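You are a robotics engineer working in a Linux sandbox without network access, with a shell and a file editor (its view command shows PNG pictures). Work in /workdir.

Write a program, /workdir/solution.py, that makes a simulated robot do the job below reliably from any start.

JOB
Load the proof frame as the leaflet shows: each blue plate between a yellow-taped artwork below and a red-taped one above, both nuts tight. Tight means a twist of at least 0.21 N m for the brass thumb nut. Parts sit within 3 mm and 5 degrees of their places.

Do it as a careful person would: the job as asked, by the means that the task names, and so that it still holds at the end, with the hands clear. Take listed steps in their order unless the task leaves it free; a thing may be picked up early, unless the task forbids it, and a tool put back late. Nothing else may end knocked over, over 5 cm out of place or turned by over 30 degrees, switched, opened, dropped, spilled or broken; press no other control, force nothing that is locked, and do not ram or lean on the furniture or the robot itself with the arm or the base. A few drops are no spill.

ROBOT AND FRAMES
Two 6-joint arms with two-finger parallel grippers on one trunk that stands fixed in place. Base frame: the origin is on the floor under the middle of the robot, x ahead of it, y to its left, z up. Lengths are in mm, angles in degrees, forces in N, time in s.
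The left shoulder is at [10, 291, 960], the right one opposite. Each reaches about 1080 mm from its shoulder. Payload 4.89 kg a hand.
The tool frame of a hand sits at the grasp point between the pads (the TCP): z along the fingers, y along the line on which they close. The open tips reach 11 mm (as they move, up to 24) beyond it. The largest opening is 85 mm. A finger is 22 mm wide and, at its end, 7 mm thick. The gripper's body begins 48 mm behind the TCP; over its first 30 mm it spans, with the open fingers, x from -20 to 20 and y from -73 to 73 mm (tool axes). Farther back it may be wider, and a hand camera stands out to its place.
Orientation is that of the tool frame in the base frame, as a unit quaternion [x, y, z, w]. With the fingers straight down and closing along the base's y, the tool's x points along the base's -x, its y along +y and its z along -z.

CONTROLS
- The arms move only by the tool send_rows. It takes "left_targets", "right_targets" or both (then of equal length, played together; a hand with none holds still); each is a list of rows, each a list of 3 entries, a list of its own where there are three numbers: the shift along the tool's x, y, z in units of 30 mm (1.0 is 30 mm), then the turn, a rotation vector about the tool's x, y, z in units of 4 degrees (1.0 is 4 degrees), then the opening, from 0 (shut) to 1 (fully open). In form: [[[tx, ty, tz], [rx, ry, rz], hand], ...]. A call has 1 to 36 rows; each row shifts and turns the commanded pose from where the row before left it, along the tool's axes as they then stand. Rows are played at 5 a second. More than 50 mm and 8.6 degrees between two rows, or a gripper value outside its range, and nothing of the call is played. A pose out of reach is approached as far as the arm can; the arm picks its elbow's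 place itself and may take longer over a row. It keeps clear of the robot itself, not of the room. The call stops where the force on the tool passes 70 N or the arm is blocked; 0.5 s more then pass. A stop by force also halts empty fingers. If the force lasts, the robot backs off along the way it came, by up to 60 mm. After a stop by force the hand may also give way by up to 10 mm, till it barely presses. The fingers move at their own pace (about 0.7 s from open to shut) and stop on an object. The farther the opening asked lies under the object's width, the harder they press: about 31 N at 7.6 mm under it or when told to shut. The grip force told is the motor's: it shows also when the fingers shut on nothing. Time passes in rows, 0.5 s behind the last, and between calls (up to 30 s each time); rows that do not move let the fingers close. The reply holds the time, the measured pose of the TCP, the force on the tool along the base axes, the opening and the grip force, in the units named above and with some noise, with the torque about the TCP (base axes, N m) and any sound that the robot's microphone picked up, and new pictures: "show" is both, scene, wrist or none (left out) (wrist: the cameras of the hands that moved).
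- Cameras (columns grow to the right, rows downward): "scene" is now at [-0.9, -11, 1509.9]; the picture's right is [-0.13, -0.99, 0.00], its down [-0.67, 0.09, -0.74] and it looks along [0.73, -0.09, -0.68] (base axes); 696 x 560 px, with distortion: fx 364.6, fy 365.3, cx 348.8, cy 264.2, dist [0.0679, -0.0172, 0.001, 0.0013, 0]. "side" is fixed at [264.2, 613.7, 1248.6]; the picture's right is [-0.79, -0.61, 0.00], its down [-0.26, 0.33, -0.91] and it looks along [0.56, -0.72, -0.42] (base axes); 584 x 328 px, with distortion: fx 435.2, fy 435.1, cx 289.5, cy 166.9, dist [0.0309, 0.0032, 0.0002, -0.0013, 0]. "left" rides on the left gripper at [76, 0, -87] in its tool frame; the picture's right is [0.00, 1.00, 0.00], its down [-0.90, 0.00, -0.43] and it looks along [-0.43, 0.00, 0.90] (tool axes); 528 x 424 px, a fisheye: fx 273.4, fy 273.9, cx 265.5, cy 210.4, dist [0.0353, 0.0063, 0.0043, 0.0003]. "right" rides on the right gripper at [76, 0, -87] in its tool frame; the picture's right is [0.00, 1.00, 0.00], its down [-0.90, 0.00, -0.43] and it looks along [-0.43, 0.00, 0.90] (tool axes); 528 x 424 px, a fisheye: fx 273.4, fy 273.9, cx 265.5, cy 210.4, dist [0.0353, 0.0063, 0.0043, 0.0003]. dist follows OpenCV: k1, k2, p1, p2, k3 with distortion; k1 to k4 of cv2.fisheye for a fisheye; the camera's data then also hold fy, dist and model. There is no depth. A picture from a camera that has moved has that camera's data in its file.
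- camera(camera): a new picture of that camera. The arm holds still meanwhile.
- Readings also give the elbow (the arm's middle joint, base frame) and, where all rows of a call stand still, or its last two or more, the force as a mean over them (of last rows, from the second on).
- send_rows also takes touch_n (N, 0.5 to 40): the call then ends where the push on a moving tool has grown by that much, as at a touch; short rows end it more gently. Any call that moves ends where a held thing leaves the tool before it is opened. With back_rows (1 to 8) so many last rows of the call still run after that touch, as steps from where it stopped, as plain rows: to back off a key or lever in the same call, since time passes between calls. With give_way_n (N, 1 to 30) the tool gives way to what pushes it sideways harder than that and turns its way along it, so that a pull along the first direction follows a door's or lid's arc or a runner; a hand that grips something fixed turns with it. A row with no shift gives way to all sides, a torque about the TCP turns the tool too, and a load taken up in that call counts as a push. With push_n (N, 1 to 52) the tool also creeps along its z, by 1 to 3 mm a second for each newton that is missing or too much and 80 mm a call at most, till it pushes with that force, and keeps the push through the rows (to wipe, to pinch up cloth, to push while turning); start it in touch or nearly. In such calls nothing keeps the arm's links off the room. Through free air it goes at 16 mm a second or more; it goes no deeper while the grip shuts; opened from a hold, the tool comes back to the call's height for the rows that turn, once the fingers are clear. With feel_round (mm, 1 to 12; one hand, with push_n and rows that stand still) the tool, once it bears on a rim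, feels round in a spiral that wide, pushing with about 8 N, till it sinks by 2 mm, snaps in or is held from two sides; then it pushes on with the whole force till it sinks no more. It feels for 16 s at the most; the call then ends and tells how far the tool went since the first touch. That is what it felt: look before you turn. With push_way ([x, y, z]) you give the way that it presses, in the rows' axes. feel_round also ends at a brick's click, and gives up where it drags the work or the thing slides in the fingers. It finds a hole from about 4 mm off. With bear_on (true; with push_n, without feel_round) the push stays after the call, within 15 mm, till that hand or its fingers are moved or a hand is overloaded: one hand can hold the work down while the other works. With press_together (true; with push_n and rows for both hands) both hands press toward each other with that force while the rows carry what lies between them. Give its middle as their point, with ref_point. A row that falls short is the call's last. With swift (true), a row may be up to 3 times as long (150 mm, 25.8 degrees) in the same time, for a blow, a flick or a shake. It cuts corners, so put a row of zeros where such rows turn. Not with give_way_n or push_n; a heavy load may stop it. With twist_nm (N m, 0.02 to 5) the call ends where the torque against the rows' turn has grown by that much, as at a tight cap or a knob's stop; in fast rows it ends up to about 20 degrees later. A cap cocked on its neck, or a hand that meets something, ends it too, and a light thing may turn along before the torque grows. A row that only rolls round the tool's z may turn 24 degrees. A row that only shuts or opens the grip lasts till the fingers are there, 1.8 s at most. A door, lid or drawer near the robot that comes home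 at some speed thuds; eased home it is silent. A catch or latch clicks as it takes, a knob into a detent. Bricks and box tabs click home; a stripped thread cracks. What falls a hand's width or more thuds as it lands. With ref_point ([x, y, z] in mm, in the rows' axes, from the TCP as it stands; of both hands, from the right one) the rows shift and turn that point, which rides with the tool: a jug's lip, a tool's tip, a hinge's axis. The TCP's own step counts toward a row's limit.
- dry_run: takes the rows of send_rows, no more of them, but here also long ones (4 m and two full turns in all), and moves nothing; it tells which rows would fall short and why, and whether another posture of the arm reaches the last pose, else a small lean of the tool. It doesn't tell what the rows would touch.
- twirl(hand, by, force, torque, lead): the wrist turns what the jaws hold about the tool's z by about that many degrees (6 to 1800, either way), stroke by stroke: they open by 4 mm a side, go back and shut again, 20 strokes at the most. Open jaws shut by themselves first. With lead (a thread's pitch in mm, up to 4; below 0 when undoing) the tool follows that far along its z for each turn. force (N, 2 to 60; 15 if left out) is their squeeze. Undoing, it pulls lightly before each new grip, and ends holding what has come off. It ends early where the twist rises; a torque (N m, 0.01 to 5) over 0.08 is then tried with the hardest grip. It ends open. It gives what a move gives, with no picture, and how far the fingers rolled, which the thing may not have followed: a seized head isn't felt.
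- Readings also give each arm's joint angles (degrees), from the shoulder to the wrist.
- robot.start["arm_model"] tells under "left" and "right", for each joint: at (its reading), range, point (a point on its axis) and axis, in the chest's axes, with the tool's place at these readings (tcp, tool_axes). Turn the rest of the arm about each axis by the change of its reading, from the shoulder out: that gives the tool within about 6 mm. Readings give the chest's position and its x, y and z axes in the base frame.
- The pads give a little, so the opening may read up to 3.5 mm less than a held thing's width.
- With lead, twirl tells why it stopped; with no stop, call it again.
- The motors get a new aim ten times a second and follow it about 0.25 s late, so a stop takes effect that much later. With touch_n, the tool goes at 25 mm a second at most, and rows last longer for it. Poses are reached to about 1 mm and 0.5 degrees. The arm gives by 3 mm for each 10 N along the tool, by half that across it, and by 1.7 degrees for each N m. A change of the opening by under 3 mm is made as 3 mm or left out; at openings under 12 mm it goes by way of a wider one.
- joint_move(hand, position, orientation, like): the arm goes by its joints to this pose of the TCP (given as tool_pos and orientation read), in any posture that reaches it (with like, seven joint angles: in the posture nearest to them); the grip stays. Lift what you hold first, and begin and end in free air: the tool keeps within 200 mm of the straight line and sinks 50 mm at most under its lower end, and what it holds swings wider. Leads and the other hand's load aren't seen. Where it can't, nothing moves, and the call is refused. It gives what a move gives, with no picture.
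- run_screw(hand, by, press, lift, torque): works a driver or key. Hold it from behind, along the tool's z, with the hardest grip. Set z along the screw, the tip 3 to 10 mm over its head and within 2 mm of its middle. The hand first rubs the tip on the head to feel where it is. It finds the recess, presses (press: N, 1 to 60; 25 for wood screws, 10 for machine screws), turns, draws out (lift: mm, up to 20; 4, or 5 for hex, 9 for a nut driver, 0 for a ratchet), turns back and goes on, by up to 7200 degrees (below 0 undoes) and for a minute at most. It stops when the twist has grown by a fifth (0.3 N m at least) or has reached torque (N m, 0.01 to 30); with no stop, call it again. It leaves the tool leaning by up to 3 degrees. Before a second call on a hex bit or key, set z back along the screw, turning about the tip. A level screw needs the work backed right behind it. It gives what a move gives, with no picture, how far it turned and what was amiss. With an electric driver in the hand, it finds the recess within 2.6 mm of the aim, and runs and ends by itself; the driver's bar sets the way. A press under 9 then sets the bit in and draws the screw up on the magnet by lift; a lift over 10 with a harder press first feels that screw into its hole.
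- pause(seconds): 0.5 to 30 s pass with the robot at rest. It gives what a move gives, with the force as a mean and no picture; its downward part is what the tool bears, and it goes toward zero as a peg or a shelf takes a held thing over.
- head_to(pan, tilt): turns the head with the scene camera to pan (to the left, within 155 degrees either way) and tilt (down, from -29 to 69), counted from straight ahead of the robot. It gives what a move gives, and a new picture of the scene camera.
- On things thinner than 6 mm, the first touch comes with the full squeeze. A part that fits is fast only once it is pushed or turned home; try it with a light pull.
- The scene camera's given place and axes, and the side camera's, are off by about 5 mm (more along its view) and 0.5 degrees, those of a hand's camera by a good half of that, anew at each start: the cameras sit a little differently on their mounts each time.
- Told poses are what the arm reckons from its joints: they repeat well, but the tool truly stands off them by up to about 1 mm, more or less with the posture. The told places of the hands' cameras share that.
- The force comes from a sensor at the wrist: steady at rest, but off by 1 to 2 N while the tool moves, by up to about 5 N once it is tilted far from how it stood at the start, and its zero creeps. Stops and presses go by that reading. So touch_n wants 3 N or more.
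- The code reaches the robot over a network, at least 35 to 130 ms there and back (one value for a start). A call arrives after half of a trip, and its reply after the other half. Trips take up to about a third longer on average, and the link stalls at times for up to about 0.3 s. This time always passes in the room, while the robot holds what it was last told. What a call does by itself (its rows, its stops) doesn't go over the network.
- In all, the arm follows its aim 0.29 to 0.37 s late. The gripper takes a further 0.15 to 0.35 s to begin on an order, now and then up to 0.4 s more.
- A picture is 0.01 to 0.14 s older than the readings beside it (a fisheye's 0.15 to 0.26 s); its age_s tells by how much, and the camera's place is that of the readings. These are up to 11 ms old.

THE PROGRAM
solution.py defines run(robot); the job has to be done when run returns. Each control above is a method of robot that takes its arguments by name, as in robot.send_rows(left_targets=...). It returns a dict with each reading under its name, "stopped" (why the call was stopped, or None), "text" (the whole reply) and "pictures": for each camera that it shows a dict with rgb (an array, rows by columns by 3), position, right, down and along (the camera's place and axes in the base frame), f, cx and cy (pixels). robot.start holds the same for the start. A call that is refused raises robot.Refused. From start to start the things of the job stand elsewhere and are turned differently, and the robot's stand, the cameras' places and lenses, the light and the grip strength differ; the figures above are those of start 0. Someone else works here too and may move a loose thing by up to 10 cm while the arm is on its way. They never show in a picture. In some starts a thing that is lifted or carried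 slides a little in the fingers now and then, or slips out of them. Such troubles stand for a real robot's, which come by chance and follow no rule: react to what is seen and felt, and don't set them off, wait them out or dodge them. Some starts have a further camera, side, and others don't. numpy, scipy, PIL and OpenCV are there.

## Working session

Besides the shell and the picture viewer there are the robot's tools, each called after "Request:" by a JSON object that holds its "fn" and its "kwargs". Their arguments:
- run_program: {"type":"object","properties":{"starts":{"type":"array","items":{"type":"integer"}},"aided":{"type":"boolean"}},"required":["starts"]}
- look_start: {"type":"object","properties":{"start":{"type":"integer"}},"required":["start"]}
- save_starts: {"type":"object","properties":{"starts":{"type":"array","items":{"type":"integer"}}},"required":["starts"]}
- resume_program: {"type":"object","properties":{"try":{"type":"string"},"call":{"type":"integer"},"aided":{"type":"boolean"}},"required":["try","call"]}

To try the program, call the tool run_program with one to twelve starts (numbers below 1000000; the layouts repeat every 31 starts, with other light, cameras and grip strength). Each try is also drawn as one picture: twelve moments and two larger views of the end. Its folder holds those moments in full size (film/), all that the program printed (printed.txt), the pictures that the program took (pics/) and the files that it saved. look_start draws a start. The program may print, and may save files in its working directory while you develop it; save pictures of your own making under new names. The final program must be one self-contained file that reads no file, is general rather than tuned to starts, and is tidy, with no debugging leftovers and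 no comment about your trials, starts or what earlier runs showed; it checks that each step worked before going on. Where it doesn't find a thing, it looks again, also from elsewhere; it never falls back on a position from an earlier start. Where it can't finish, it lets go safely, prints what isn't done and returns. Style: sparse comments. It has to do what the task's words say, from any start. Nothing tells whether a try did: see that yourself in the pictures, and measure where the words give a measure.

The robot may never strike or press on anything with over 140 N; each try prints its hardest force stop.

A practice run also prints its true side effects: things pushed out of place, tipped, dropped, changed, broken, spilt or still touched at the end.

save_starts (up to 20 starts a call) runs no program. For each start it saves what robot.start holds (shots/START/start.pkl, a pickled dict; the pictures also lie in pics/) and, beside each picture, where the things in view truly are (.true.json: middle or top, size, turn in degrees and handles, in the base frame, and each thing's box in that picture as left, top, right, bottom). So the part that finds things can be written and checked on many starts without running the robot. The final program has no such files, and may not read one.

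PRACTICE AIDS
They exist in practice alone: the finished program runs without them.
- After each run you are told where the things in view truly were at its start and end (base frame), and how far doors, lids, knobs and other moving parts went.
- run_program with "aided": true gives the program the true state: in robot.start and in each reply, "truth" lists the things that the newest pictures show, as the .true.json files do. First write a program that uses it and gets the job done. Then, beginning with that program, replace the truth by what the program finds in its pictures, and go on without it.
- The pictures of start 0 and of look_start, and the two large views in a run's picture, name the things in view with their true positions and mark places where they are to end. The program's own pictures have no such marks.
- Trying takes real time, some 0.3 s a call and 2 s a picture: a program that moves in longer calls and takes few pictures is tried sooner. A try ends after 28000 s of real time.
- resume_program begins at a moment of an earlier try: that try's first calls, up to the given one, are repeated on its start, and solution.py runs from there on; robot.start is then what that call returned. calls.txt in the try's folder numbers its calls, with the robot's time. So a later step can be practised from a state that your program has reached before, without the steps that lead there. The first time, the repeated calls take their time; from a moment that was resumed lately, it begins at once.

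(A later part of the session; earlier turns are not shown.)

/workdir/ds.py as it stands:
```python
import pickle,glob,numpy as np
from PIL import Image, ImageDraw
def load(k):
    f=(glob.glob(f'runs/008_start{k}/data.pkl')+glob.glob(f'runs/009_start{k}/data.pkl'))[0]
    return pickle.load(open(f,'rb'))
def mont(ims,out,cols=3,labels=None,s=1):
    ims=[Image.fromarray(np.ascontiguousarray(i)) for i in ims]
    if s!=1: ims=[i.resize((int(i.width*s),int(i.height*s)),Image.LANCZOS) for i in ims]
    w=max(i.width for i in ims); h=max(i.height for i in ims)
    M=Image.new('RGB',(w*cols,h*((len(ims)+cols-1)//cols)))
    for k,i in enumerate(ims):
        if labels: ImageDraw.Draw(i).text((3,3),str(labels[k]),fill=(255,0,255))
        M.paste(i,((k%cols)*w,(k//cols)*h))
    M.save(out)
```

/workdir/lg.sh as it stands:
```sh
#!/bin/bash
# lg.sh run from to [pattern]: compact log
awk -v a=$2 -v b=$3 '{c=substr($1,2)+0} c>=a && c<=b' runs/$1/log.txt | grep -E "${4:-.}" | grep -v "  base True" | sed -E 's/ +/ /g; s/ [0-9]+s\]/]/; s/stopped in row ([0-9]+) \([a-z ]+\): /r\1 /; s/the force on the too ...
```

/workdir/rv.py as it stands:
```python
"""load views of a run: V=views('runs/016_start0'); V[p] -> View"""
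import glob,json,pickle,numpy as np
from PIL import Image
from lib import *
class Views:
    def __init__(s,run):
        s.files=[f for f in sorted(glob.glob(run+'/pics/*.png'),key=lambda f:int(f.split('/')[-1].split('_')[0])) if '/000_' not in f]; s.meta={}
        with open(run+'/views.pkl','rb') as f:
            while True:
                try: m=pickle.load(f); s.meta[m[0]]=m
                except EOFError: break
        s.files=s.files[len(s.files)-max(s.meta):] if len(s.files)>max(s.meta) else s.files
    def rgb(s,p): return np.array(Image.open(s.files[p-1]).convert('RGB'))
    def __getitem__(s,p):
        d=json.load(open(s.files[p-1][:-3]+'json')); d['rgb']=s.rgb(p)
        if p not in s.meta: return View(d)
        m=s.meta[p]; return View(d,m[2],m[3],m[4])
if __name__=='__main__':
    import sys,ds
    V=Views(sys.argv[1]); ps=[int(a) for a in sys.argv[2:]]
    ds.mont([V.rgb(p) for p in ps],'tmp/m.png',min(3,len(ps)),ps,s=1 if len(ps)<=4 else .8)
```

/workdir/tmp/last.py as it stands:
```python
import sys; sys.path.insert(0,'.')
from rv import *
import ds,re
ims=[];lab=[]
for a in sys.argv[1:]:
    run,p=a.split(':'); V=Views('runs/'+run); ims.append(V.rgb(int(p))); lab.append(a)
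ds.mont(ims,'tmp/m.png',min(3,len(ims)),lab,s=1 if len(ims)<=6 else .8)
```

Request:
{"fn": "run_program", "kwargs": {"starts": [125,127,133,134,136,138,156,158,157,159,163,166]}}

```text
start 125: the program ran to its end; ended at 1069 s after 390 calls; force stops 0; side effects: none; picture: runs/064_start125/film.png
truly, at the start (base frame, mm): proof frame base middle [811.0, -115.0, 771.0], turned 88.0 degrees; yellow-taped lower artwork middle [672.0, 204.0, 755.0], turned -87.0 degrees; red-taped upper artwork middle [905.0, 185.0, 755.0], turned -90.0 degrees; small blue test plate middle [813.0, 206.0, 754.0], turned -90.0 degrees; register pin middle [700.0, 27.0, 757.0], turned -90.0 degrees; register pin middle [700.0, -18.0, 757.0], turned -90.0 degrees; yellow-taped lower artwork middle [894.0, -501.0, 755.0], turned -85.0 degrees; red-taped upper artwork middle [805.0, -485.0, 755.0], turned -90.0 degrees; small blue test plate middle [725.0, -466.0, 754.0], turned -92.0 degrees; register pin middle [700.0, -63.0, 757.0], turned -90.0 degrees; register pin middle [700.0, -108.0, 757.0], turned -90.0 degrees; orange light meter middle [649.0, -81.0, 750.0], turned -91.0 degrees; clear pressure lid middle [940.0, -150.0, 758.0], turned -90.0 degrees; brass thumb nut middle [674.0, -280.0, 747.0], turned -61.0 degrees; brass thumb nut middle [708.0, -357.0, 747.0], turned -88.0 degrees
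truly, at the end (base frame, mm): proof frame base middle [811.0, -115.0, 771.0], turned 88.0 degrees; yellow-taped lower artwork middle [814.0, -20.0, 770.0], turned 88.0 degrees; red-taped upper artwork middle [814.0, -19.0, 774.0], turned 88.0 degrees; small blue test plate middle [814.0, -20.0, 772.0], turned 88.0 degrees; register pin middle [801.0, 42.0, 770.0], turned 177.0 degrees; register pin middle [796.0, -80.0, 770.0], turned -137.0 degrees; yellow-taped lower artwork middle [808.0, -210.0, 770.0], turned 88.0 degrees; red-taped upper artwork middle [808.0, -210.0, 774.0], turned 88.0 degrees; small blue test plate middle [807.0, -210.0, 772.0], turned 88.0 degrees; register pin middle [794.0, -148.0, 770.0], turned -47.0 degrees; register pin middle [789.0, -270.0, 770.0], turned -167.0 degrees; orange light meter middle [811.0, -115.0, 763.0], turned -3.0 degrees; clear pressure lid middle [811.0, -115.0, 780.0], turned 88.0 degrees; brass thumb nut middle [817.0, 67.0, 792.0], turned -73.0 degrees; brass thumb nut middle [804.0, -296.0, 792.0], turned -103.0 degrees; red mesh tin middle [755.0, 690.0, 749.0], turned -90.0 degrees
Trying again: the grip missed the thumb nut
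The frame is loaded and both nuts are tight.

start 127: the program ran to its end; ended at 1227 s after 456 calls; force stops 0; side effects: none; picture: runs/064_start127/film.png
truly, at the start (base frame, mm): proof frame base middle [833.0, -79.0, 771.0], turned -93.0 degrees; yellow-taped lower artwork middle [695.0, 176.0, 753.0], turned -86.0 degrees; red-taped upper artwork middle [1019.0, 221.0, 741.0], turned -125.0 degrees; small blue test plate middle [805.0, 247.0, 754.0], turned -89.0 degrees; register pin middle [700.0, 77.0, 757.0], turned -90.0 degrees; register pin middle [700.0, 32.0, 757.0], turned -90.0 degrees; yellow-taped lower artwork middle [933.0, -449.0, 755.0], turned -81.0 degrees; red-taped upper artwork middle [824.0, -378.0, 753.0], turned -87.0 degrees; small blue test plate middle [666.0, -448.0, 754.0], turned -91.0 degrees; register pin middle [700.0, -13.0, 757.0], turned -90.0 degrees; register pin middle [700.0, -58.0, 757.0], turned -90.0 degrees; orange light meter middle [660.0, -17.0, 750.0], turned 157.0 degrees; clear pressure lid middle [940.0, -100.0, 758.0], turned -90.0 degrees; brass thumb nut middle [655.0, -86.0, 747.0], turned -79.0 degrees; brass thumb nut middle [673.0, -284.0, 747.0], turned 84.0 degrees
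truly, at the end (base frame, mm): proof frame base middle [832.0, -79.0, 771.0], turned -93.0 degrees; yellow-taped lower artwork middle [838.0, 16.0, 770.0], turned -94.0 degrees; red-taped upper artwork middle [838.0, 15.0, 774.0], turned -93.0 degrees; small blue test plate middle [838.0, 16.0, 772.0], turned -93.0 degrees; register pin middle [858.0, 76.0, 770.0], turned -11.0 degrees; register pin middle [850.0, -46.0, 770.0], turned -48.0 degrees; yellow-taped lower artwork middle [827.0, -174.0, 770.0], turned -93.0 degrees; red-taped upper artwork middle [827.0, -174.0, 774.0], turned -93.0 degrees; small blue test plate middle [827.0, -174.0, 772.0], turned -94.0 degrees; register pin middle [846.0, -114.0, 770.0], turned -139.0 degrees; register pin middle [839.0, -236.0, 770.0], turned -19.0 degrees; orange light meter middle [833.0, -79.0, 763.0], turned -116.0 degrees; clear pressure lid middle [833.0, -78.0, 780.0], turned -94.0 degrees; brass thumb nut middle [843.0, 102.0, 792.0], turned 93.0 degrees; brass thumb nut middle [821.0, -261.0, 792.0], turned 69.0 degrees
Trying again: the left arm stopped in row 7 (left hand): the held thing left the tool; the commanded pose is now the measured one
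The frame is loaded and both nuts are tight.

start 133: the program ran to its end; ended at 1062 s after 373 calls; force stops 0; side effects: none; picture: runs/064_start133/film.png
truly, at the start (base frame, mm): proof frame base middle [882.0, -67.0, 771.0], turned -90.0 degrees; yellow-taped lower artwork middle [749.0, 254.0, 755.0], turned -88.0 degrees; red-taped upper artwork middle [955.0, 235.0, 755.0], turned -90.0 degrees; small blue test plate middle [870.0, 252.0, 754.0], turned -88.0 degrees; register pin middle [750.0, 77.0, 757.0], turned -90.0 degrees; register pin middle [750.0, 32.0, 757.0], turned -90.0 degrees; yellow-taped lower artwork middle [937.0, -449.0, 755.0], turned -87.0 degrees; red-taped upper artwork middle [856.0, -417.0, 755.0], turned -88.0 degrees; small blue test plate middle [778.0, -452.0, 754.0], turned -91.0 degrees; register pin middle [750.0, -13.0, 757.0], turned -90.0 degrees; register pin middle [750.0, -58.0, 757.0], turned -90.0 degrees; orange light meter middle [767.0, -207.0, 750.0], turned 79.0 degrees; clear pressure lid middle [990.0, -100.0, 758.0], turned -90.0 degrees; brass thumb nut middle [747.0, -102.0, 747.0], turned 62.0 degrees; brass thumb nut middle [714.0, -266.0, 747.0], turned -142.0 degrees
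truly, at the end (base frame, mm): proof frame base middle [882.0, -67.0, 771.0], turned -90.0 degrees; yellow-taped lower artwork middle [882.0, 29.0, 770.0], turned -90.0 degrees; red-taped upper artwork middle [882.0, 28.0, 774.0], turned -90.0 degrees; small blue test plate middle [882.0, 28.0, 772.0], turned -90.0 degrees; register pin middle [898.0, 89.0, 770.0], turned 0.0 degrees; register pin middle [898.0, -33.0, 770.0], turned -45.0 degrees; yellow-taped lower artwork middle [882.0, -161.0, 770.0], turned -90.0 degrees; red-taped upper artwork middle [881.0, -162.0, 774.0], turned -90.0 degrees; small blue test plate middle [882.0, -161.0, 772.0], turned -90.0 degrees; register pin middle [898.0, -101.0, 770.0], turned -136.0 degrees; register pin middle [898.0, -223.0, 770.0], turned -2.0 degrees; orange light meter middle [882.0, -67.0, 763.0], turned 169.0 degrees; clear pressure lid middle [882.0, -67.0, 780.0], turned -90.0 degrees; brass thumb nut middle [882.0, 115.0, 792.0], turned 110.0 degrees; brass thumb nut middle [882.0, -249.0, 792.0], turned -141.0 degrees
Trying again: the grip missed the thumb nut
The frame is loaded and both nuts are tight.

start 134: the program ran to its end; ended at 990 s after 350 calls; force stops 0; side effects: none; picture: runs/064_start134/film.png
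truly, at the start (base frame, mm): proof frame base middle [826.0, -182.0, 771.0], turned -86.0 degrees; yellow-taped lower artwork middle [688.0, 167.0, 755.0], turned -88.0 degrees; red-taped upper artwork middle [922.0, 163.0, 755.0], turned -89.0 degrees; small blue test plate middle [783.0, 169.0, 754.0], turned -95.0 degrees; register pin middle [700.0, 27.0, 757.0], turned -90.0 degrees; register pin middle [700.0, -18.0, 757.0], turned -90.0 degrees; yellow-taped lower artwork middle [934.0, -501.0, 755.0], turned -89.0 degrees; red-taped upper artwork middle [805.0, -485.0, 755.0], turned -90.0 degrees; small blue test plate middle [675.0, -503.0, 754.0], turned -93.0 degrees; register pin middle [700.0, -63.0, 757.0], turned -90.0 degrees; register pin middle [700.0, -108.0, 757.0], turned -90.0 degrees; orange light meter middle [658.0, -129.0, 750.0], turned -145.0 degrees; clear pressure lid middle [940.0, -150.0, 758.0], turned -90.0 degrees; brass thumb nut middle [719.0, -202.0, 747.0], turned 141.0 degrees; brass thumb nut middle [704.0, -271.0, 747.0], turned 60.0 degrees
truly, at the end (base frame, mm): proof frame base middle [827.0, -182.0, 771.0], turned -86.0 degrees; yellow-taped lower artwork middle [820.0, -88.0, 770.0], turned -86.0 degrees; red-taped upper artwork middle [820.0, -88.0, 774.0], turned -86.0 degrees; small blue test plate middle [820.0, -88.0, 772.0], turned -86.0 degrees; register pin middle [832.0, -26.0, 770.0], turned 3.0 degrees; register pin middle [840.0, -147.0, 770.0], turned -41.0 degrees; yellow-taped lower artwork middle [833.0, -276.0, 770.0], turned -86.0 degrees; red-taped upper artwork middle [833.0, -277.0, 774.0], turned -86.0 degrees; small blue test plate middle [833.0, -277.0, 772.0], turned -86.0 degrees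; register pin middle [845.0, -215.0, 770.0], turned -131.0 degrees; register pin middle [853.0, -337.0, 770.0], turned -11.0 degrees; orange light meter middle [827.0, -183.0, 763.0], turned 129.0 degrees; clear pressure lid middle [827.0, -182.0, 780.0], turned -86.0 degrees; brass thumb nut middle [814.0, -1.0, 792.0], turned 128.0 degrees; brass thumb nut middle [839.0, -364.0, 792.0], turned 49.0 degrees; red mesh tin middle [755.0, 690.0, 749.0], turned -90.0 degrees
The frame is loaded and both nuts are tight.

start 136: the program ran to its end; ended at 956 s after 350 calls; force stops 0; side effects: none; picture: runs/064_start136/film.png
truly, at the start (base frame, mm): proof frame base middle [833.0, -157.0, 771.0], turned -93.0 degrees; yellow-taped lower artwork middle [673.0, 198.0, 755.0], turned -82.0 degrees; red-taped upper artwork middle [904.0, 170.0, 755.0], turned -94.0 degrees; small blue test plate middle [817.0, 205.0, 754.0], turned -91.0 degrees; register pin middle [700.0, 27.0, 757.0], turned -90.0 degrees; register pin middle [700.0, -18.0, 757.0], turned -90.0 degrees; yellow-taped lower artwork middle [908.0, -501.0, 755.0], turned -91.0 degrees; red-taped upper artwork middle [807.0, -501.0, 755.0], turned -96.0 degrees; small blue test plate middle [676.0, -468.0, 754.0], turned -94.0 degrees; register pin middle [700.0, -63.0, 757.0], turned -90.0 degrees; register pin middle [700.0, -108.0, 757.0], turned -90.0 degrees; orange light meter middle [693.0, -179.0, 750.0], turned 123.0 degrees; clear pressure lid middle [940.0, -150.0, 758.0], turned -90.0 degrees; brass thumb nut middle [710.0, -246.0, 747.0], turned -129.0 degrees; brass thumb nut middle [674.0, -326.0, 747.0], turned -87.0 degrees
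truly, at the end (base frame, mm): proof frame base middle [833.0, -157.0, 771.0], turned -93.0 degrees; yellow-taped lower artwork middle [838.0, -62.0, 770.0], turned -93.0 degrees; red-taped upper artwork middle [839.0, -62.0, 774.0], turned -93.0 degrees; small blue test plate middle [838.0, -62.0, 772.0], turned -93.0 degrees; register pin middle [858.0, -2.0, 770.0], turned -3.0 degrees; register pin middle [851.0, -124.0, 770.0], turned -48.0 degrees; yellow-taped lower artwork middle [828.0, -252.0, 770.0], turned -93.0 degrees; red-taped upper artwork middle [828.0, -252.0, 774.0], turned -93.0 degrees; small blue test plate middle [828.0, -251.0, 772.0], turned -93.0 degrees; register pin middle [847.0, -192.0, 770.0], turned -138.0 degrees; register pin middle [841.0, -313.0, 770.0], turned -18.0 degrees; orange light meter middle [833.0, -157.0, 763.0], turned -150.0 degrees; clear pressure lid middle [834.0, -157.0, 780.0], turned -93.0 degrees; brass thumb nut middle [843.0, 25.0, 792.0], turned -147.0 degrees; brass thumb nut middle [823.0, -338.0, 792.0], turned -105.0 degrees; red mesh tin middle [755.0, 690.0, 749.0], turned -90.0 degrees
The frame is loaded and both nuts are tight.

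start 138: the program ran to its end; ended at 1020 s after 375 calls; force stops 0; side effects: none; picture: runs/064_start138/film.png
truly, at the start (base frame, mm): proof frame base middle [832.0, -174.0, 771.0], turned -93.0 degrees; yellow-taped lower artwork middle [671.0, 116.0, 755.0], turned -83.0 degrees; red-taped upper artwork middle [905.0, 135.0, 755.0], turned -90.0 degrees; small blue test plate middle [824.0, 150.0, 754.0], turned -89.0 degrees; register pin middle [700.0, -23.0, 757.0], turned -90.0 degrees; register pin middle [700.0, -68.0, 757.0], turned -90.0 degrees; yellow-taped lower artwork middle [880.0, -557.0, 755.0], turned -89.0 degrees; red-taped upper artwork middle [805.0, -535.0, 755.0], turned -90.0 degrees; small blue test plate middle [667.0, -511.0, 754.0], turned -95.0 degrees; register pin middle [700.0, -113.0, 757.0], turned -90.0 degrees; register pin middle [700.0, -158.0, 757.0], turned -90.0 degrees; orange light meter middle [656.0, -182.0, 750.0], turned -22.0 degrees; clear pressure lid middle [940.0, -200.0, 758.0], turned -90.0 degrees; brass thumb nut middle [739.0, -322.0, 747.0], turned 17.0 degrees; brass thumb nut middle [682.0, -390.0, 747.0], turned 136.0 degrees
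truly, at the end (base frame, mm): proof frame base middle [832.0, -174.0, 771.0], turned -93.0 degrees; yellow-taped lower artwork middle [838.0, -79.0, 770.0], turned -93.0 degrees; red-taped upper artwork middle [837.0, -80.0, 774.0], turned -93.0 degrees; small blue test plate middle [837.0, -79.0, 772.0], turned -93.0 degrees; register pin middle [856.0, -19.0, 770.0], turned -168.0 degrees; register pin middle [850.0, -141.0, 770.0], turned -47.0 degrees; yellow-taped lower artwork middle [827.0, -269.0, 770.0], turned -93.0 degrees; red-taped upper artwork middle [828.0, -269.0, 774.0], turned -93.0 degrees; small blue test plate middle [828.0, -269.0, 772.0], turned -93.0 degrees; register pin middle [847.0, -209.0, 770.0], turned -138.0 degrees; register pin middle [840.0, -331.0, 770.0], turned 177.0 degrees; orange light meter middle [833.0, -175.0, 763.0], turned 65.0 degrees; clear pressure lid middle [833.0, -175.0, 780.0], turned -93.0 degrees; brass thumb nut middle [842.0, 7.0, 792.0], turned 1.0 degrees; brass thumb nut middle [823.0, -356.0, 792.0], turned 119.0 degrees; red mesh tin middle [755.0, 640.0, 749.0], turned -90.0 degrees
Trying again: the blue plate does not go into its seat
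The frame is loaded and both nuts are tight.

start 156: the program ran to its end; ended at 1017 s after 352 calls; force stops 1, the hardest at 70 N; side effects: none; picture: runs/064_start156/film.png
truly, at the start (base frame, mm): proof frame base middle [811.0, -115.0, 771.0], turned 88.0 degrees; yellow-taped lower artwork middle [672.0, 204.0, 755.0], turned -87.0 degrees; red-taped upper artwork middle [905.0, 185.0, 755.0], turned -90.0 degrees; small blue test plate middle [813.0, 206.0, 754.0], turned -90.0 degrees; register pin middle [700.0, 27.0, 757.0], turned -90.0 degrees; register pin middle [700.0, -18.0, 757.0], turned -90.0 degrees; yellow-taped lower artwork middle [894.0, -501.0, 755.0], turned -85.0 degrees; red-taped upper artwork middle [805.0, -485.0, 755.0], turned -90.0 degrees; small blue test plate middle [725.0, -466.0, 754.0], turned -92.0 degrees; register pin middle [700.0, -63.0, 757.0], turned -90.0 degrees; register pin middle [700.0, -108.0, 757.0], turned -90.0 degrees; orange light meter middle [649.0, -81.0, 750.0], turned -91.0 degrees; clear pressure lid middle [940.0, -150.0, 758.0], turned -90.0 degrees; brass thumb nut middle [674.0, -280.0, 747.0], turned -61.0 degrees; brass thumb nut middle [708.0, -357.0, 747.0], turned -88.0 degrees
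truly, at the end (base frame, mm): proof frame base middle [809.0, -113.0, 771.0], turned 87.0 degrees; yellow-taped lower artwork middle [814.0, -18.0, 770.0], turned 87.0 degrees; red-taped upper artwork middle [814.0, -19.0, 774.0], turned 87.0 degrees; small blue test plate middle [814.0, -19.0, 772.0], turned 87.0 degrees; register pin middle [800.0, 43.0, 770.0], turned -4.0 degrees; register pin middle [795.0, -79.0, 770.0], turned -138.0 degrees; yellow-taped lower artwork middle [805.0, -209.0, 770.0], turned 87.0 degrees; red-taped upper artwork middle [805.0, -208.0, 774.0], turned 88.0 degrees; small blue test plate middle [805.0, -208.0, 772.0], turned 87.0 degrees; register pin middle [792.0, -147.0, 770.0], turned -48.0 degrees; orange light meter middle [810.0, -113.0, 763.0], turned -4.0 degrees; clear pressure lid middle [809.0, -113.0, 780.0], turned 87.0 degrees; brass thumb nut middle [817.0, 68.0, 792.0], turned -75.0 degrees; brass thumb nut middle [801.0, -295.0, 792.0], turned -103.0 degrees; red mesh tin middle [755.0, 690.0, 749.0], turned -90.0 degrees
The frame is loaded and both nuts are tight.

start 158: the program ran to its end; ended at 1041 s after 382 calls; force stops 0; side effects: none; picture: runs/064_start158/film.png
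truly, at the start (base frame, mm): proof frame base middle [833.0, -79.0, 771.0], turned -93.0 degrees; yellow-taped lower artwork middle [695.0, 176.0, 753.0], turned -86.0 degrees; red-taped upper artwork middle [1019.0, 221.0, 741.0], turned -125.0 degrees; small blue test plate middle [805.0, 247.0, 754.0], turned -89.0 degrees; register pin middle [700.0, 77.0, 757.0], turned -90.0 degrees; register pin middle [700.0, 32.0, 757.0], turned -90.0 degrees; yellow-taped lower artwork middle [933.0, -449.0, 755.0], turned -81.0 degrees; red-taped upper artwork middle [824.0, -378.0, 753.0], turned -87.0 degrees; small blue test plate middle [666.0, -448.0, 754.0], turned -91.0 degrees; register pin middle [700.0, -13.0, 757.0], turned -90.0 degrees; register pin middle [700.0, -58.0, 757.0], turned -90.0 degrees; orange light meter middle [660.0, -17.0, 750.0], turned 157.0 degrees; clear pressure lid middle [940.0, -100.0, 758.0], turned -90.0 degrees; brass thumb nut middle [655.0, -86.0, 747.0], turned -79.0 degrees; brass thumb nut middle [673.0, -284.0, 747.0], turned 84.0 degrees
truly, at the end (base frame, mm): proof frame base middle [833.0, -79.0, 771.0], turned -93.0 degrees; yellow-taped lower artwork middle [838.0, 15.0, 770.0], turned -93.0 degrees; red-taped upper artwork middle [838.0, 15.0, 774.0], turned -94.0 degrees; small blue test plate middle [838.0, 15.0, 772.0], turned -94.0 degrees; register pin middle [858.0, 75.0, 770.0], turned -169.0 degrees; register pin middle [851.0, -47.0, 770.0], turned -48.0 degrees; yellow-taped lower artwork middle [827.0, -174.0, 770.0], turned -93.0 degrees; red-taped upper artwork middle [827.0, -174.0, 774.0], turned -93.0 degrees; small blue test plate middle [827.0, -174.0, 772.0], turned -93.0 degrees; register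 pin middle [847.0, -114.0, 770.0], turned -138.0 degrees; register pin middle [839.0, -236.0, 770.0], turned 177.0 degrees; orange light meter middle [833.0, -79.0, 763.0], turned -117.0 degrees; clear pressure lid middle [832.0, -79.0, 780.0], turned -94.0 degrees; brass thumb nut middle [844.0, 102.0, 792.0], turned -95.0 degrees; brass thumb nut middle [822.0, -261.0, 792.0], turned 66.0 degrees
The frame is loaded and both nuts are tight.

start 157: the program ran to its end; ended at 951 s after 348 calls; force stops 0; side effects: none; picture: runs/064_start157/film.png
truly, at the start (base frame, mm): proof frame base middle [834.0, -142.0, 771.0], turned -91.0 degrees; yellow-taped lower artwork middle [689.0, 252.0, 755.0], turned -97.0 degrees; red-taped upper artwork middle [924.0, 215.0, 755.0], turned -88.0 degrees; small blue test plate middle [822.0, 218.0, 754.0], turned -96.0 degrees; register pin middle [700.0, 77.0, 757.0], turned -90.0 degrees; register pin middle [700.0, 32.0, 757.0], turned -90.0 degrees; yellow-taped lower artwork middle [891.0, -434.0, 755.0], turned -90.0 degrees; red-taped upper artwork middle [809.0, -457.0, 755.0], turned -90.0 degrees; small blue test plate middle [695.0, -455.0, 754.0], turned -92.0 degrees; register pin middle [700.0, -13.0, 757.0], turned -90.0 degrees; register pin middle [700.0, -58.0, 757.0], turned -90.0 degrees; orange light meter middle [735.0, -112.0, 750.0], turned 49.0 degrees; clear pressure lid middle [940.0, -100.0, 758.0], turned -90.0 degrees; brass thumb nut middle [668.0, -158.0, 747.0], turned 167.0 degrees; brass thumb nut middle [735.0, -201.0, 747.0], turned -79.0 degrees
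truly, at the end (base frame, mm): proof frame base middle [834.0, -142.0, 771.0], turned -91.0 degrees; yellow-taped lower artwork middle [835.0, -47.0, 770.0], turned -91.0 degrees; red-taped upper artwork middle [836.0, -47.0, 774.0], turned -91.0 degrees; small blue test plate middle [836.0, -47.0, 772.0], turned -91.0 degrees; register pin middle [852.0, 14.0, 770.0], turned -166.0 degrees; register pin middle [850.0, -108.0, 770.0], turned -46.0 degrees; yellow-taped lower artwork middle [832.0, -238.0, 770.0], turned -91.0 degrees; red-taped upper artwork middle [832.0, -237.0, 774.0], turned -91.0 degrees; small blue test plate middle [832.0, -236.0, 772.0], turned -91.0 degrees; register pin middle [849.0, -176.0, 770.0], turned -136.0 degrees; register pin middle [847.0, -298.0, 770.0], turned -16.0 degrees; orange light meter middle [834.0, -142.0, 763.0], turned 138.0 degrees; clear pressure lid middle [835.0, -142.0, 780.0], turned -91.0 degrees; brass thumb nut middle [837.0, 40.0, 792.0], turned 153.0 degrees; brass thumb nut middle [831.0, -324.0, 792.0], turned -93.0 degrees
The frame is loaded and both nuts are tight.

start 159: the program ran to its end; ended at 1037 s after 361 calls; force stops 0; side effects: none; picture: runs/064_start159/film.png
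truly, at the start (base frame, mm): proof frame base middle [814.0, -143.0, 771.0], turned -85.0 degrees; yellow-taped lower artwork middle [709.0, 174.0, 755.0], turned -90.0 degrees; red-taped upper artwork middle [1005.0, 149.0, 741.0], turned -105.0 degrees; small blue test plate middle [792.0, 202.0, 754.0], turned -93.0 degrees; register pin middle [700.0, 27.0, 757.0], turned -90.0 degrees; register pin middle [700.0, -18.0, 757.0], turned -90.0 degrees; yellow-taped lower artwork middle [905.0, -485.0, 755.0], turned -90.0 degrees; red-taped upper artwork middle [790.0, -505.0, 755.0], turned -88.0 degrees; small blue test plate middle [683.0, -499.0, 754.0], turned -89.0 degrees; register pin middle [700.0, -63.0, 757.0], turned -90.0 degrees; register pin middle [700.0, -108.0, 757.0], turned -90.0 degrees; orange light meter middle [665.0, -157.0, 750.0], turned -125.0 degrees; clear pressure lid middle [940.0, -150.0, 758.0], turned -90.0 degrees; brass thumb nut middle [664.0, -221.0, 747.0], turned -79.0 degrees; brass thumb nut middle [658.0, -302.0, 747.0], turned -96.0 degrees
truly, at the end (base frame, mm): proof frame base middle [814.0, -143.0, 771.0], turned -85.0 degrees; yellow-taped lower artwork middle [806.0, -49.0, 770.0], turned -85.0 degrees; red-taped upper artwork middle [807.0, -49.0, 774.0], turned -85.0 degrees; small blue test plate middle [806.0, -49.0, 772.0], turned -85.0 degrees; register pin middle [817.0, 14.0, 770.0], turned -160.0 degrees; register pin middle [827.0, -107.0, 770.0], turned -40.0 degrees; yellow-taped lower artwork middle [823.0, -237.0, 770.0], turned -85.0 degrees; red-taped upper artwork middle [823.0, -238.0, 774.0], turned -85.0 degrees; small blue test plate middle [823.0, -237.0, 772.0], turned -85.0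 degrees; register pin middle [833.0, -176.0, 770.0], turned -130.0 degrees; register pin middle [844.0, -297.0, 770.0], turned 156.0 degrees; orange light meter middle [814.0, -144.0, 763.0], turned 149.0 degrees; clear pressure lid middle [815.0, -143.0, 780.0], turned -85.0 degrees; brass thumb nut middle [799.0, 38.0, 792.0], turned -89.0 degrees; brass thumb nut middle [830.0, -324.0, 792.0], turned -100.0 degrees; red mesh tin middle [755.0, 690.0, 749.0], turned -90.0 degrees
The frame is loaded and both nuts are tight.

start 163: the program ran to its end; ended at 1215 s after 460 calls; force stops 0; side effects: none; picture: runs/064_start163/film.png
truly, at the start (base frame, mm): proof frame base middle [820.0, -142.0, 771.0], turned -92.0 degrees; yellow-taped lower artwork middle [695.0, 204.0, 755.0], turned -94.0 degrees; red-taped upper artwork middle [1017.0, 163.0, 741.0], turned -95.0 degrees; small blue test plate middle [829.0, 151.0, 754.0], turned -90.0 degrees; register pin middle [700.0, 27.0, 757.0], turned -90.0 degrees; register pin middle [700.0, -18.0, 757.0], turned -90.0 degrees; yellow-taped lower artwork middle [929.0, -501.0, 755.0], turned -87.0 degrees; red-taped upper artwork middle [813.0, -464.0, 755.0], turned -88.0 degrees; small blue test plate middle [696.0, -465.0, 754.0], turned -91.0 degrees; register pin middle [700.0, -63.0, 757.0], turned -90.0 degrees; register pin middle [700.0, -108.0, 757.0], turned -90.0 degrees; orange light meter middle [700.0, 72.0, 750.0], turned -20.0 degrees; clear pressure lid middle [940.0, -150.0, 758.0], turned -90.0 degrees; brass thumb nut middle [681.0, -168.0, 747.0], turned 124.0 degrees; brass thumb nut middle [713.0, -360.0, 747.0], turned -24.0 degrees
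truly, at the end (base frame, mm): proof frame base middle [820.0, -142.0, 771.0], turned -92.0 degrees; yellow-taped lower artwork middle [822.0, -47.0, 770.0], turned -91.0 degrees; red-taped upper artwork middle [822.0, -47.0, 774.0], turned -92.0 degrees; small blue test plate middle [823.0, -47.0, 772.0], turned -92.0 degrees; register pin middle [840.0, 14.0, 770.0], turned -2.0 degrees; register pin middle [837.0, -108.0, 770.0], turned -46.0 degrees; yellow-taped lower artwork middle [817.0, -237.0, 770.0], turned -92.0 degrees; red-taped upper artwork middle [817.0, -236.0, 774.0], turned -92.0 degrees; small blue test plate middle [816.0, -236.0, 772.0], turned -92.0 degrees; register pin middle [835.0, -176.0, 770.0], turned -137.0 degrees; register pin middle [831.0, -298.0, 770.0], turned 43.0 degrees; orange light meter middle [820.0, -142.0, 763.0], turned 69.0 degrees; clear pressure lid middle [820.0, -142.0, 780.0], turned -92.0 degrees; brass thumb nut middle [825.0, 40.0, 792.0], turned 110.0 degrees; brass thumb nut middle [814.0, -324.0, 792.0], turned -39.0 degrees; red mesh tin middle [755.0, 690.0, 749.0], turned -90.0 degrees
Trying again: the right arm stopped in row 5 (right hand): the held thing left the tool; the commanded pose is now the measured one
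Trying again: the right arm stopped in row 2 (right hand): the held thing left the tool; the commanded pose is now the measured one
The frame is loaded and both nuts are tight.

start 166: the program ran to its end; ended at 1153 s after 406 calls; force stops 0; side effects: none; picture: runs/064_start166/film.png
truly, at the start (base frame, mm): proof frame base middle [821.0, -279.0, 771.0], turned -94.0 degrees; yellow-taped lower artwork middle [745.0, 67.0, 755.0], turned -88.0 degrees; red-taped upper artwork middle [991.0, 59.0, 741.0], turned -92.0 degrees; small blue test plate middle [820.0, 70.0, 754.0], turned -88.0 degrees; register pin middle [700.0, -73.0, 757.0], turned -90.0 degrees; register pin middle [700.0, -118.0, 757.0], turned -90.0 degrees; yellow-taped lower artwork middle [976.0, -563.0, 741.0], turned -90.0 degrees; red-taped upper artwork middle [860.0, -600.0, 755.0], turned -91.0 degrees; small blue test plate middle [673.0, -561.0, 754.0], turned -101.0 degrees; register pin middle [700.0, -163.0, 757.0], turned -90.0 degrees; register pin middle [700.0, -208.0, 757.0], turned -90.0 degrees; orange light meter middle [647.0, -332.0, 750.0], turned -5.0 degrees; clear pressure lid middle [940.0, -250.0, 758.0], turned -90.0 degrees; brass thumb nut middle [712.0, -330.0, 747.0], turned -94.0 degrees; brass thumb nut middle [668.0, -412.0, 747.0], turned 158.0 degrees
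truly, at the end (base frame, mm): proof frame base middle [821.0, -279.0, 771.0], turned -94.0 degrees; yellow-taped lower artwork middle [828.0, -184.0, 770.0], turned -94.0 degrees; red-taped upper artwork middle [828.0, -184.0, 774.0], turned -94.0 degrees; small blue test plate middle [828.0, -185.0, 772.0], turned -94.0 degrees; register pin middle [849.0, -125.0, 770.0], turned 176.0 degrees; register pin middle [839.0, -246.0, 770.0], turned -50.0 degrees; yellow-taped lower artwork middle [814.0, -374.0, 770.0], turned -94.0 degrees; red-taped upper artwork middle [815.0, -373.0, 774.0], turned -94.0 degrees; small blue test plate middle [814.0, -374.0, 772.0], turned -94.0 degrees; register pin middle [835.0, -314.0, 770.0], turned -139.0 degrees; register pin middle [825.0, -436.0, 770.0], turned 176.0 degrees; orange light meter middle [821.0, -279.0, 763.0], turned 81.0 degrees; clear pressure lid middle [822.0, -279.0, 780.0], turned -94.0 degrees; brass thumb nut middle [834.0, -98.0, 792.0], turned -112.0 degrees; brass thumb nut middle [807.0, -461.0, 792.0], turned 142.0 degrees; red mesh tin middle [755.0, 590.0, 749.0], turned -90.0 degrees
The frame is loaded and both nuts are tight.
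```

```bash
cd /workdir; grep -n -i -E "70 N|passed|blocked|force on the tool [^c]" runs/064_start156/log.txt | cut -c1-300; W=200 ./lg.sh 064_start156 50 135 "pin|stop|touch|TEXT|base" | head -50
```

```text
36:[73 p25 167s]     send_rows {'push_n': 9, 'feel_round': 3.5} [786.1, -267.4, 793.6] F [-0.3, 0.0, 0.3] op 7.9 stopped in row 6 (right hand): the force on the tool passed its limit at 70 N (the readings are from after the 
[55 p21] {'touch_n': 4.5} [811, -114.5, 786.9] F [0.6, 0.4, 0.6] op 31.9 r17 touch
[58 p22] == bring pin
[58 p22] plan pin [ 699.9 -107.8 739.5] y90 t0 -> right c18 [ 699.9 -107.8 782.5] y0 l[0 0] o25 hold[ 0 0 43] goal [ 788.7 -269.9 752.5] y-77.2 t0 end [ 788.7 -269.9 795.5] y-77 l[0 0]
[60 p23] plan pin [ 699.5 -107.8 739.5] y90 t0 -> right c18 [ 699.5 -107.8 782.5] y0 l[0 0] o25 hold[ 0 0 43] goal [ 788.7 -269.9 752.5] y-77.2 t0 end [ 788.7 -269.9 795.5] y-77 l[0 0]
[67 p24] took pin op 7.9 hold [-0.1 0 42.8]
[72 p25] {'touch_n': 4.5} [788.9, -269.9, 810.2] F [0.2, 0.3, 0] op 7.9 r10 touch
[73 p25] {'push_n': 9, 'feel_round': 3.5} [786.1, -267.4, 793.6] F [-0.3, 0, 0.3] op 7.9 r6 the force on the tool passed its limit at 70 N (the readings are from after the 
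[76 p26] lies_right pin True [ 0.9 2.7 -1.7]
[76 p26] == bring pin
[76 p26] plan pin [699.5 -62.8 739.5] y90 t0 -> right c2 [699.5 -62.8 782.5] y0 l[0 0] o25 hold[ 0 0 43] goal [ 793.3 -148 752.5] y42.9 t0 end [ 793.3 -148 795.5] y43 l[0 0]
[78 p27] plan pin [699.7 -62.6 739.5] y89.9 t0 -> right c2 [699.7 -62.6 782.5] y0 l[0 0] o25 hold[ 0 0 43] goal [ 793.3 -148 752.5] y42.9 t0 end [ 793.3 -148 795.5] y43 l[0 0]
[85 p28] took pin op 7.9 hold [ 0.3 0 42.2]
[90 p29] {'touch_n': 4.5} [792, -146, 809.7] F [0, -0.2, 1.1] op 7.9 r10 touch
[91 p29] {'push_n': 9, 'feel_round': 3.5} [791.7, -146.3, 794.5] F [-0.2, -0.2, 1.3] op 7.9 r6 it sank and bears again, or is held from two sides
[94 p30] lies_right pin True [ 0.4 0 -0.2]
[94 p30] == bring pin
[94 p30] plan pin [699.8 -17.6 739.5] y89.9 t0 -> right c2 [699.8 -17.6 782.5] y0 l[0 0] o25 hold[ 0 0 43] goal [794.5 -78.8 752.5] y-47.6 t0 end [794.5 -78.8 795.5] y-48 l[0 0]
[96 p31] plan pin [699.8 -17.8 739.5] y90 t0 -> right c2 [699.8 -17.8 782.5] y0 l[0 0] o25 hold[ 0 0 43] goal [794.5 -78.8 752.5] y-47.6 t0 end [794.5 -78.8 795.5] y-48 l[0 0]
[103 p32] took pin op 7.9 hold [-0.1 0 42.7]
[108 p33] {'touch_n': 4.5} [794.3, -78.4, 795.2] F [0.2, 0.3, 0.5] op 7.9 r17 touch
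[111 p34] lies_right pin True [ 0.1 -0.1 0 ]
[111 p34] == bring pin
[111 p34] plan pin [699.9 27.2 739.5] y90 t0 -> right c18 [699.9 27.2 782.5] y0 l[0 0] o25 hold[ 0 0 43] goal [799.9 43.2 752.5] y87.4 t0 end [799.9 43.2 795.5] y87 l[0 0]
[113 p35] plan pin [699.8 27.1 739.5] y90 t0 -> right c18 [699.8 27.1 782.5] y0 l[0 0] o25 hold[ 0 0 43] goal [799.9 43.2 752.5] y87.4 t0 end [799.9 43.2 795.5] y87 l[0 0]
[120 p36] took pin op 7.9 hold [-0.4 0 42.7]
[125 p37] {'touch_n': 4.5} [800.3, 42.9, 795] F [0.6, 0.6, 1.4] op 7.9 r16 touch
[128 p38] lies_right pin True [ 0.4 0.1 -0.2]
```

View /workdir/runs/064_start156/film.png

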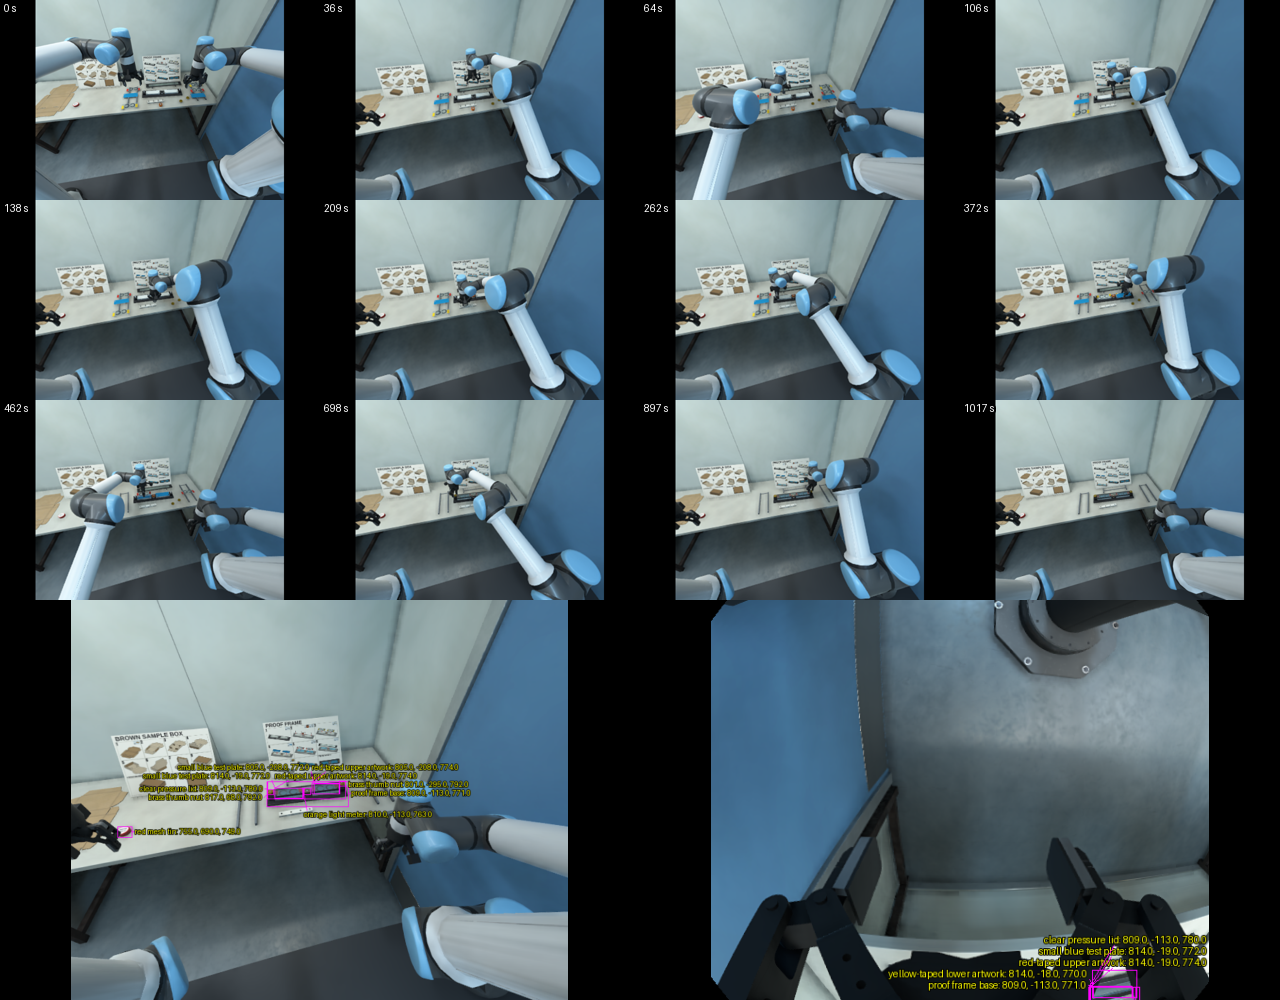

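```bash
cd /workdir && grep -E "lies_right (lid|yellow)" runs/064_start156/log.txt | cut -c1-80; sed -n 33,40p runs/064_start156/log.txt | cut -c1-420;  python tmp/last.py 064_start156:25 064_start156:26 064_start156:$(grep -E "lies_right lid" runs/064_start156/log.txt | sed -E 's/.* p([0-9]+) .*/\1/')
```

```text
[149 p42 306s]   lies_right yellow True [-0.9  0.4  0.4]
[169 p46 344s]   lies_right yellow True [ 0.2 -0.8 -0.1]
[275 p67 560s]   lies_right lid True [-0.2 -0.  -0.2]
[67 p24 138s]   took pin op 7.9 hold [-0.1  0.  42.8]
[70 p25 145s]   base True [ 810.5 -114.7  739.5] y87.9 t0.0
[72 p25 150s]     send_rows {'touch_n': 4.5} [788.9, -269.9, 810.2] F [0.2, 0.3, 0.0] op 7.9 stopped in row 10 (right hand): the force on the tool changed by as much as was asked; the commanded pose now  
[73 p25 167s]     send_rows {'push_n': 9, 'feel_round': 3.5} [786.1, -267.4, 793.6] F [-0.3, 0.0, 0.3] op 7.9 stopped in row 6 (right hand): the force on the tool passed its limit at 70 N (the readings are from after the 
[73 p25 167s]   insert True err [-1.5 -2.4 -1.7] [-0.4 -1.8  0.1]
[76 p26 170s]   lies_right pin True [ 0.9  2.7 -1.7]
[76 p26 170s] == bring pin
[76 p26 170s] plan pin [699.5 -62.8 739.5] y90.0 t0.0 -> right c2 [699.5 -62.8 782.5] y0 l[-0. -0.] o25 hold[ 0.  0. 43.] goal [ 793.3 -148.   752.5] y42.9 t0.0 end [ 793.3 -148.   795.5] y43 l[-0. -0.]
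```

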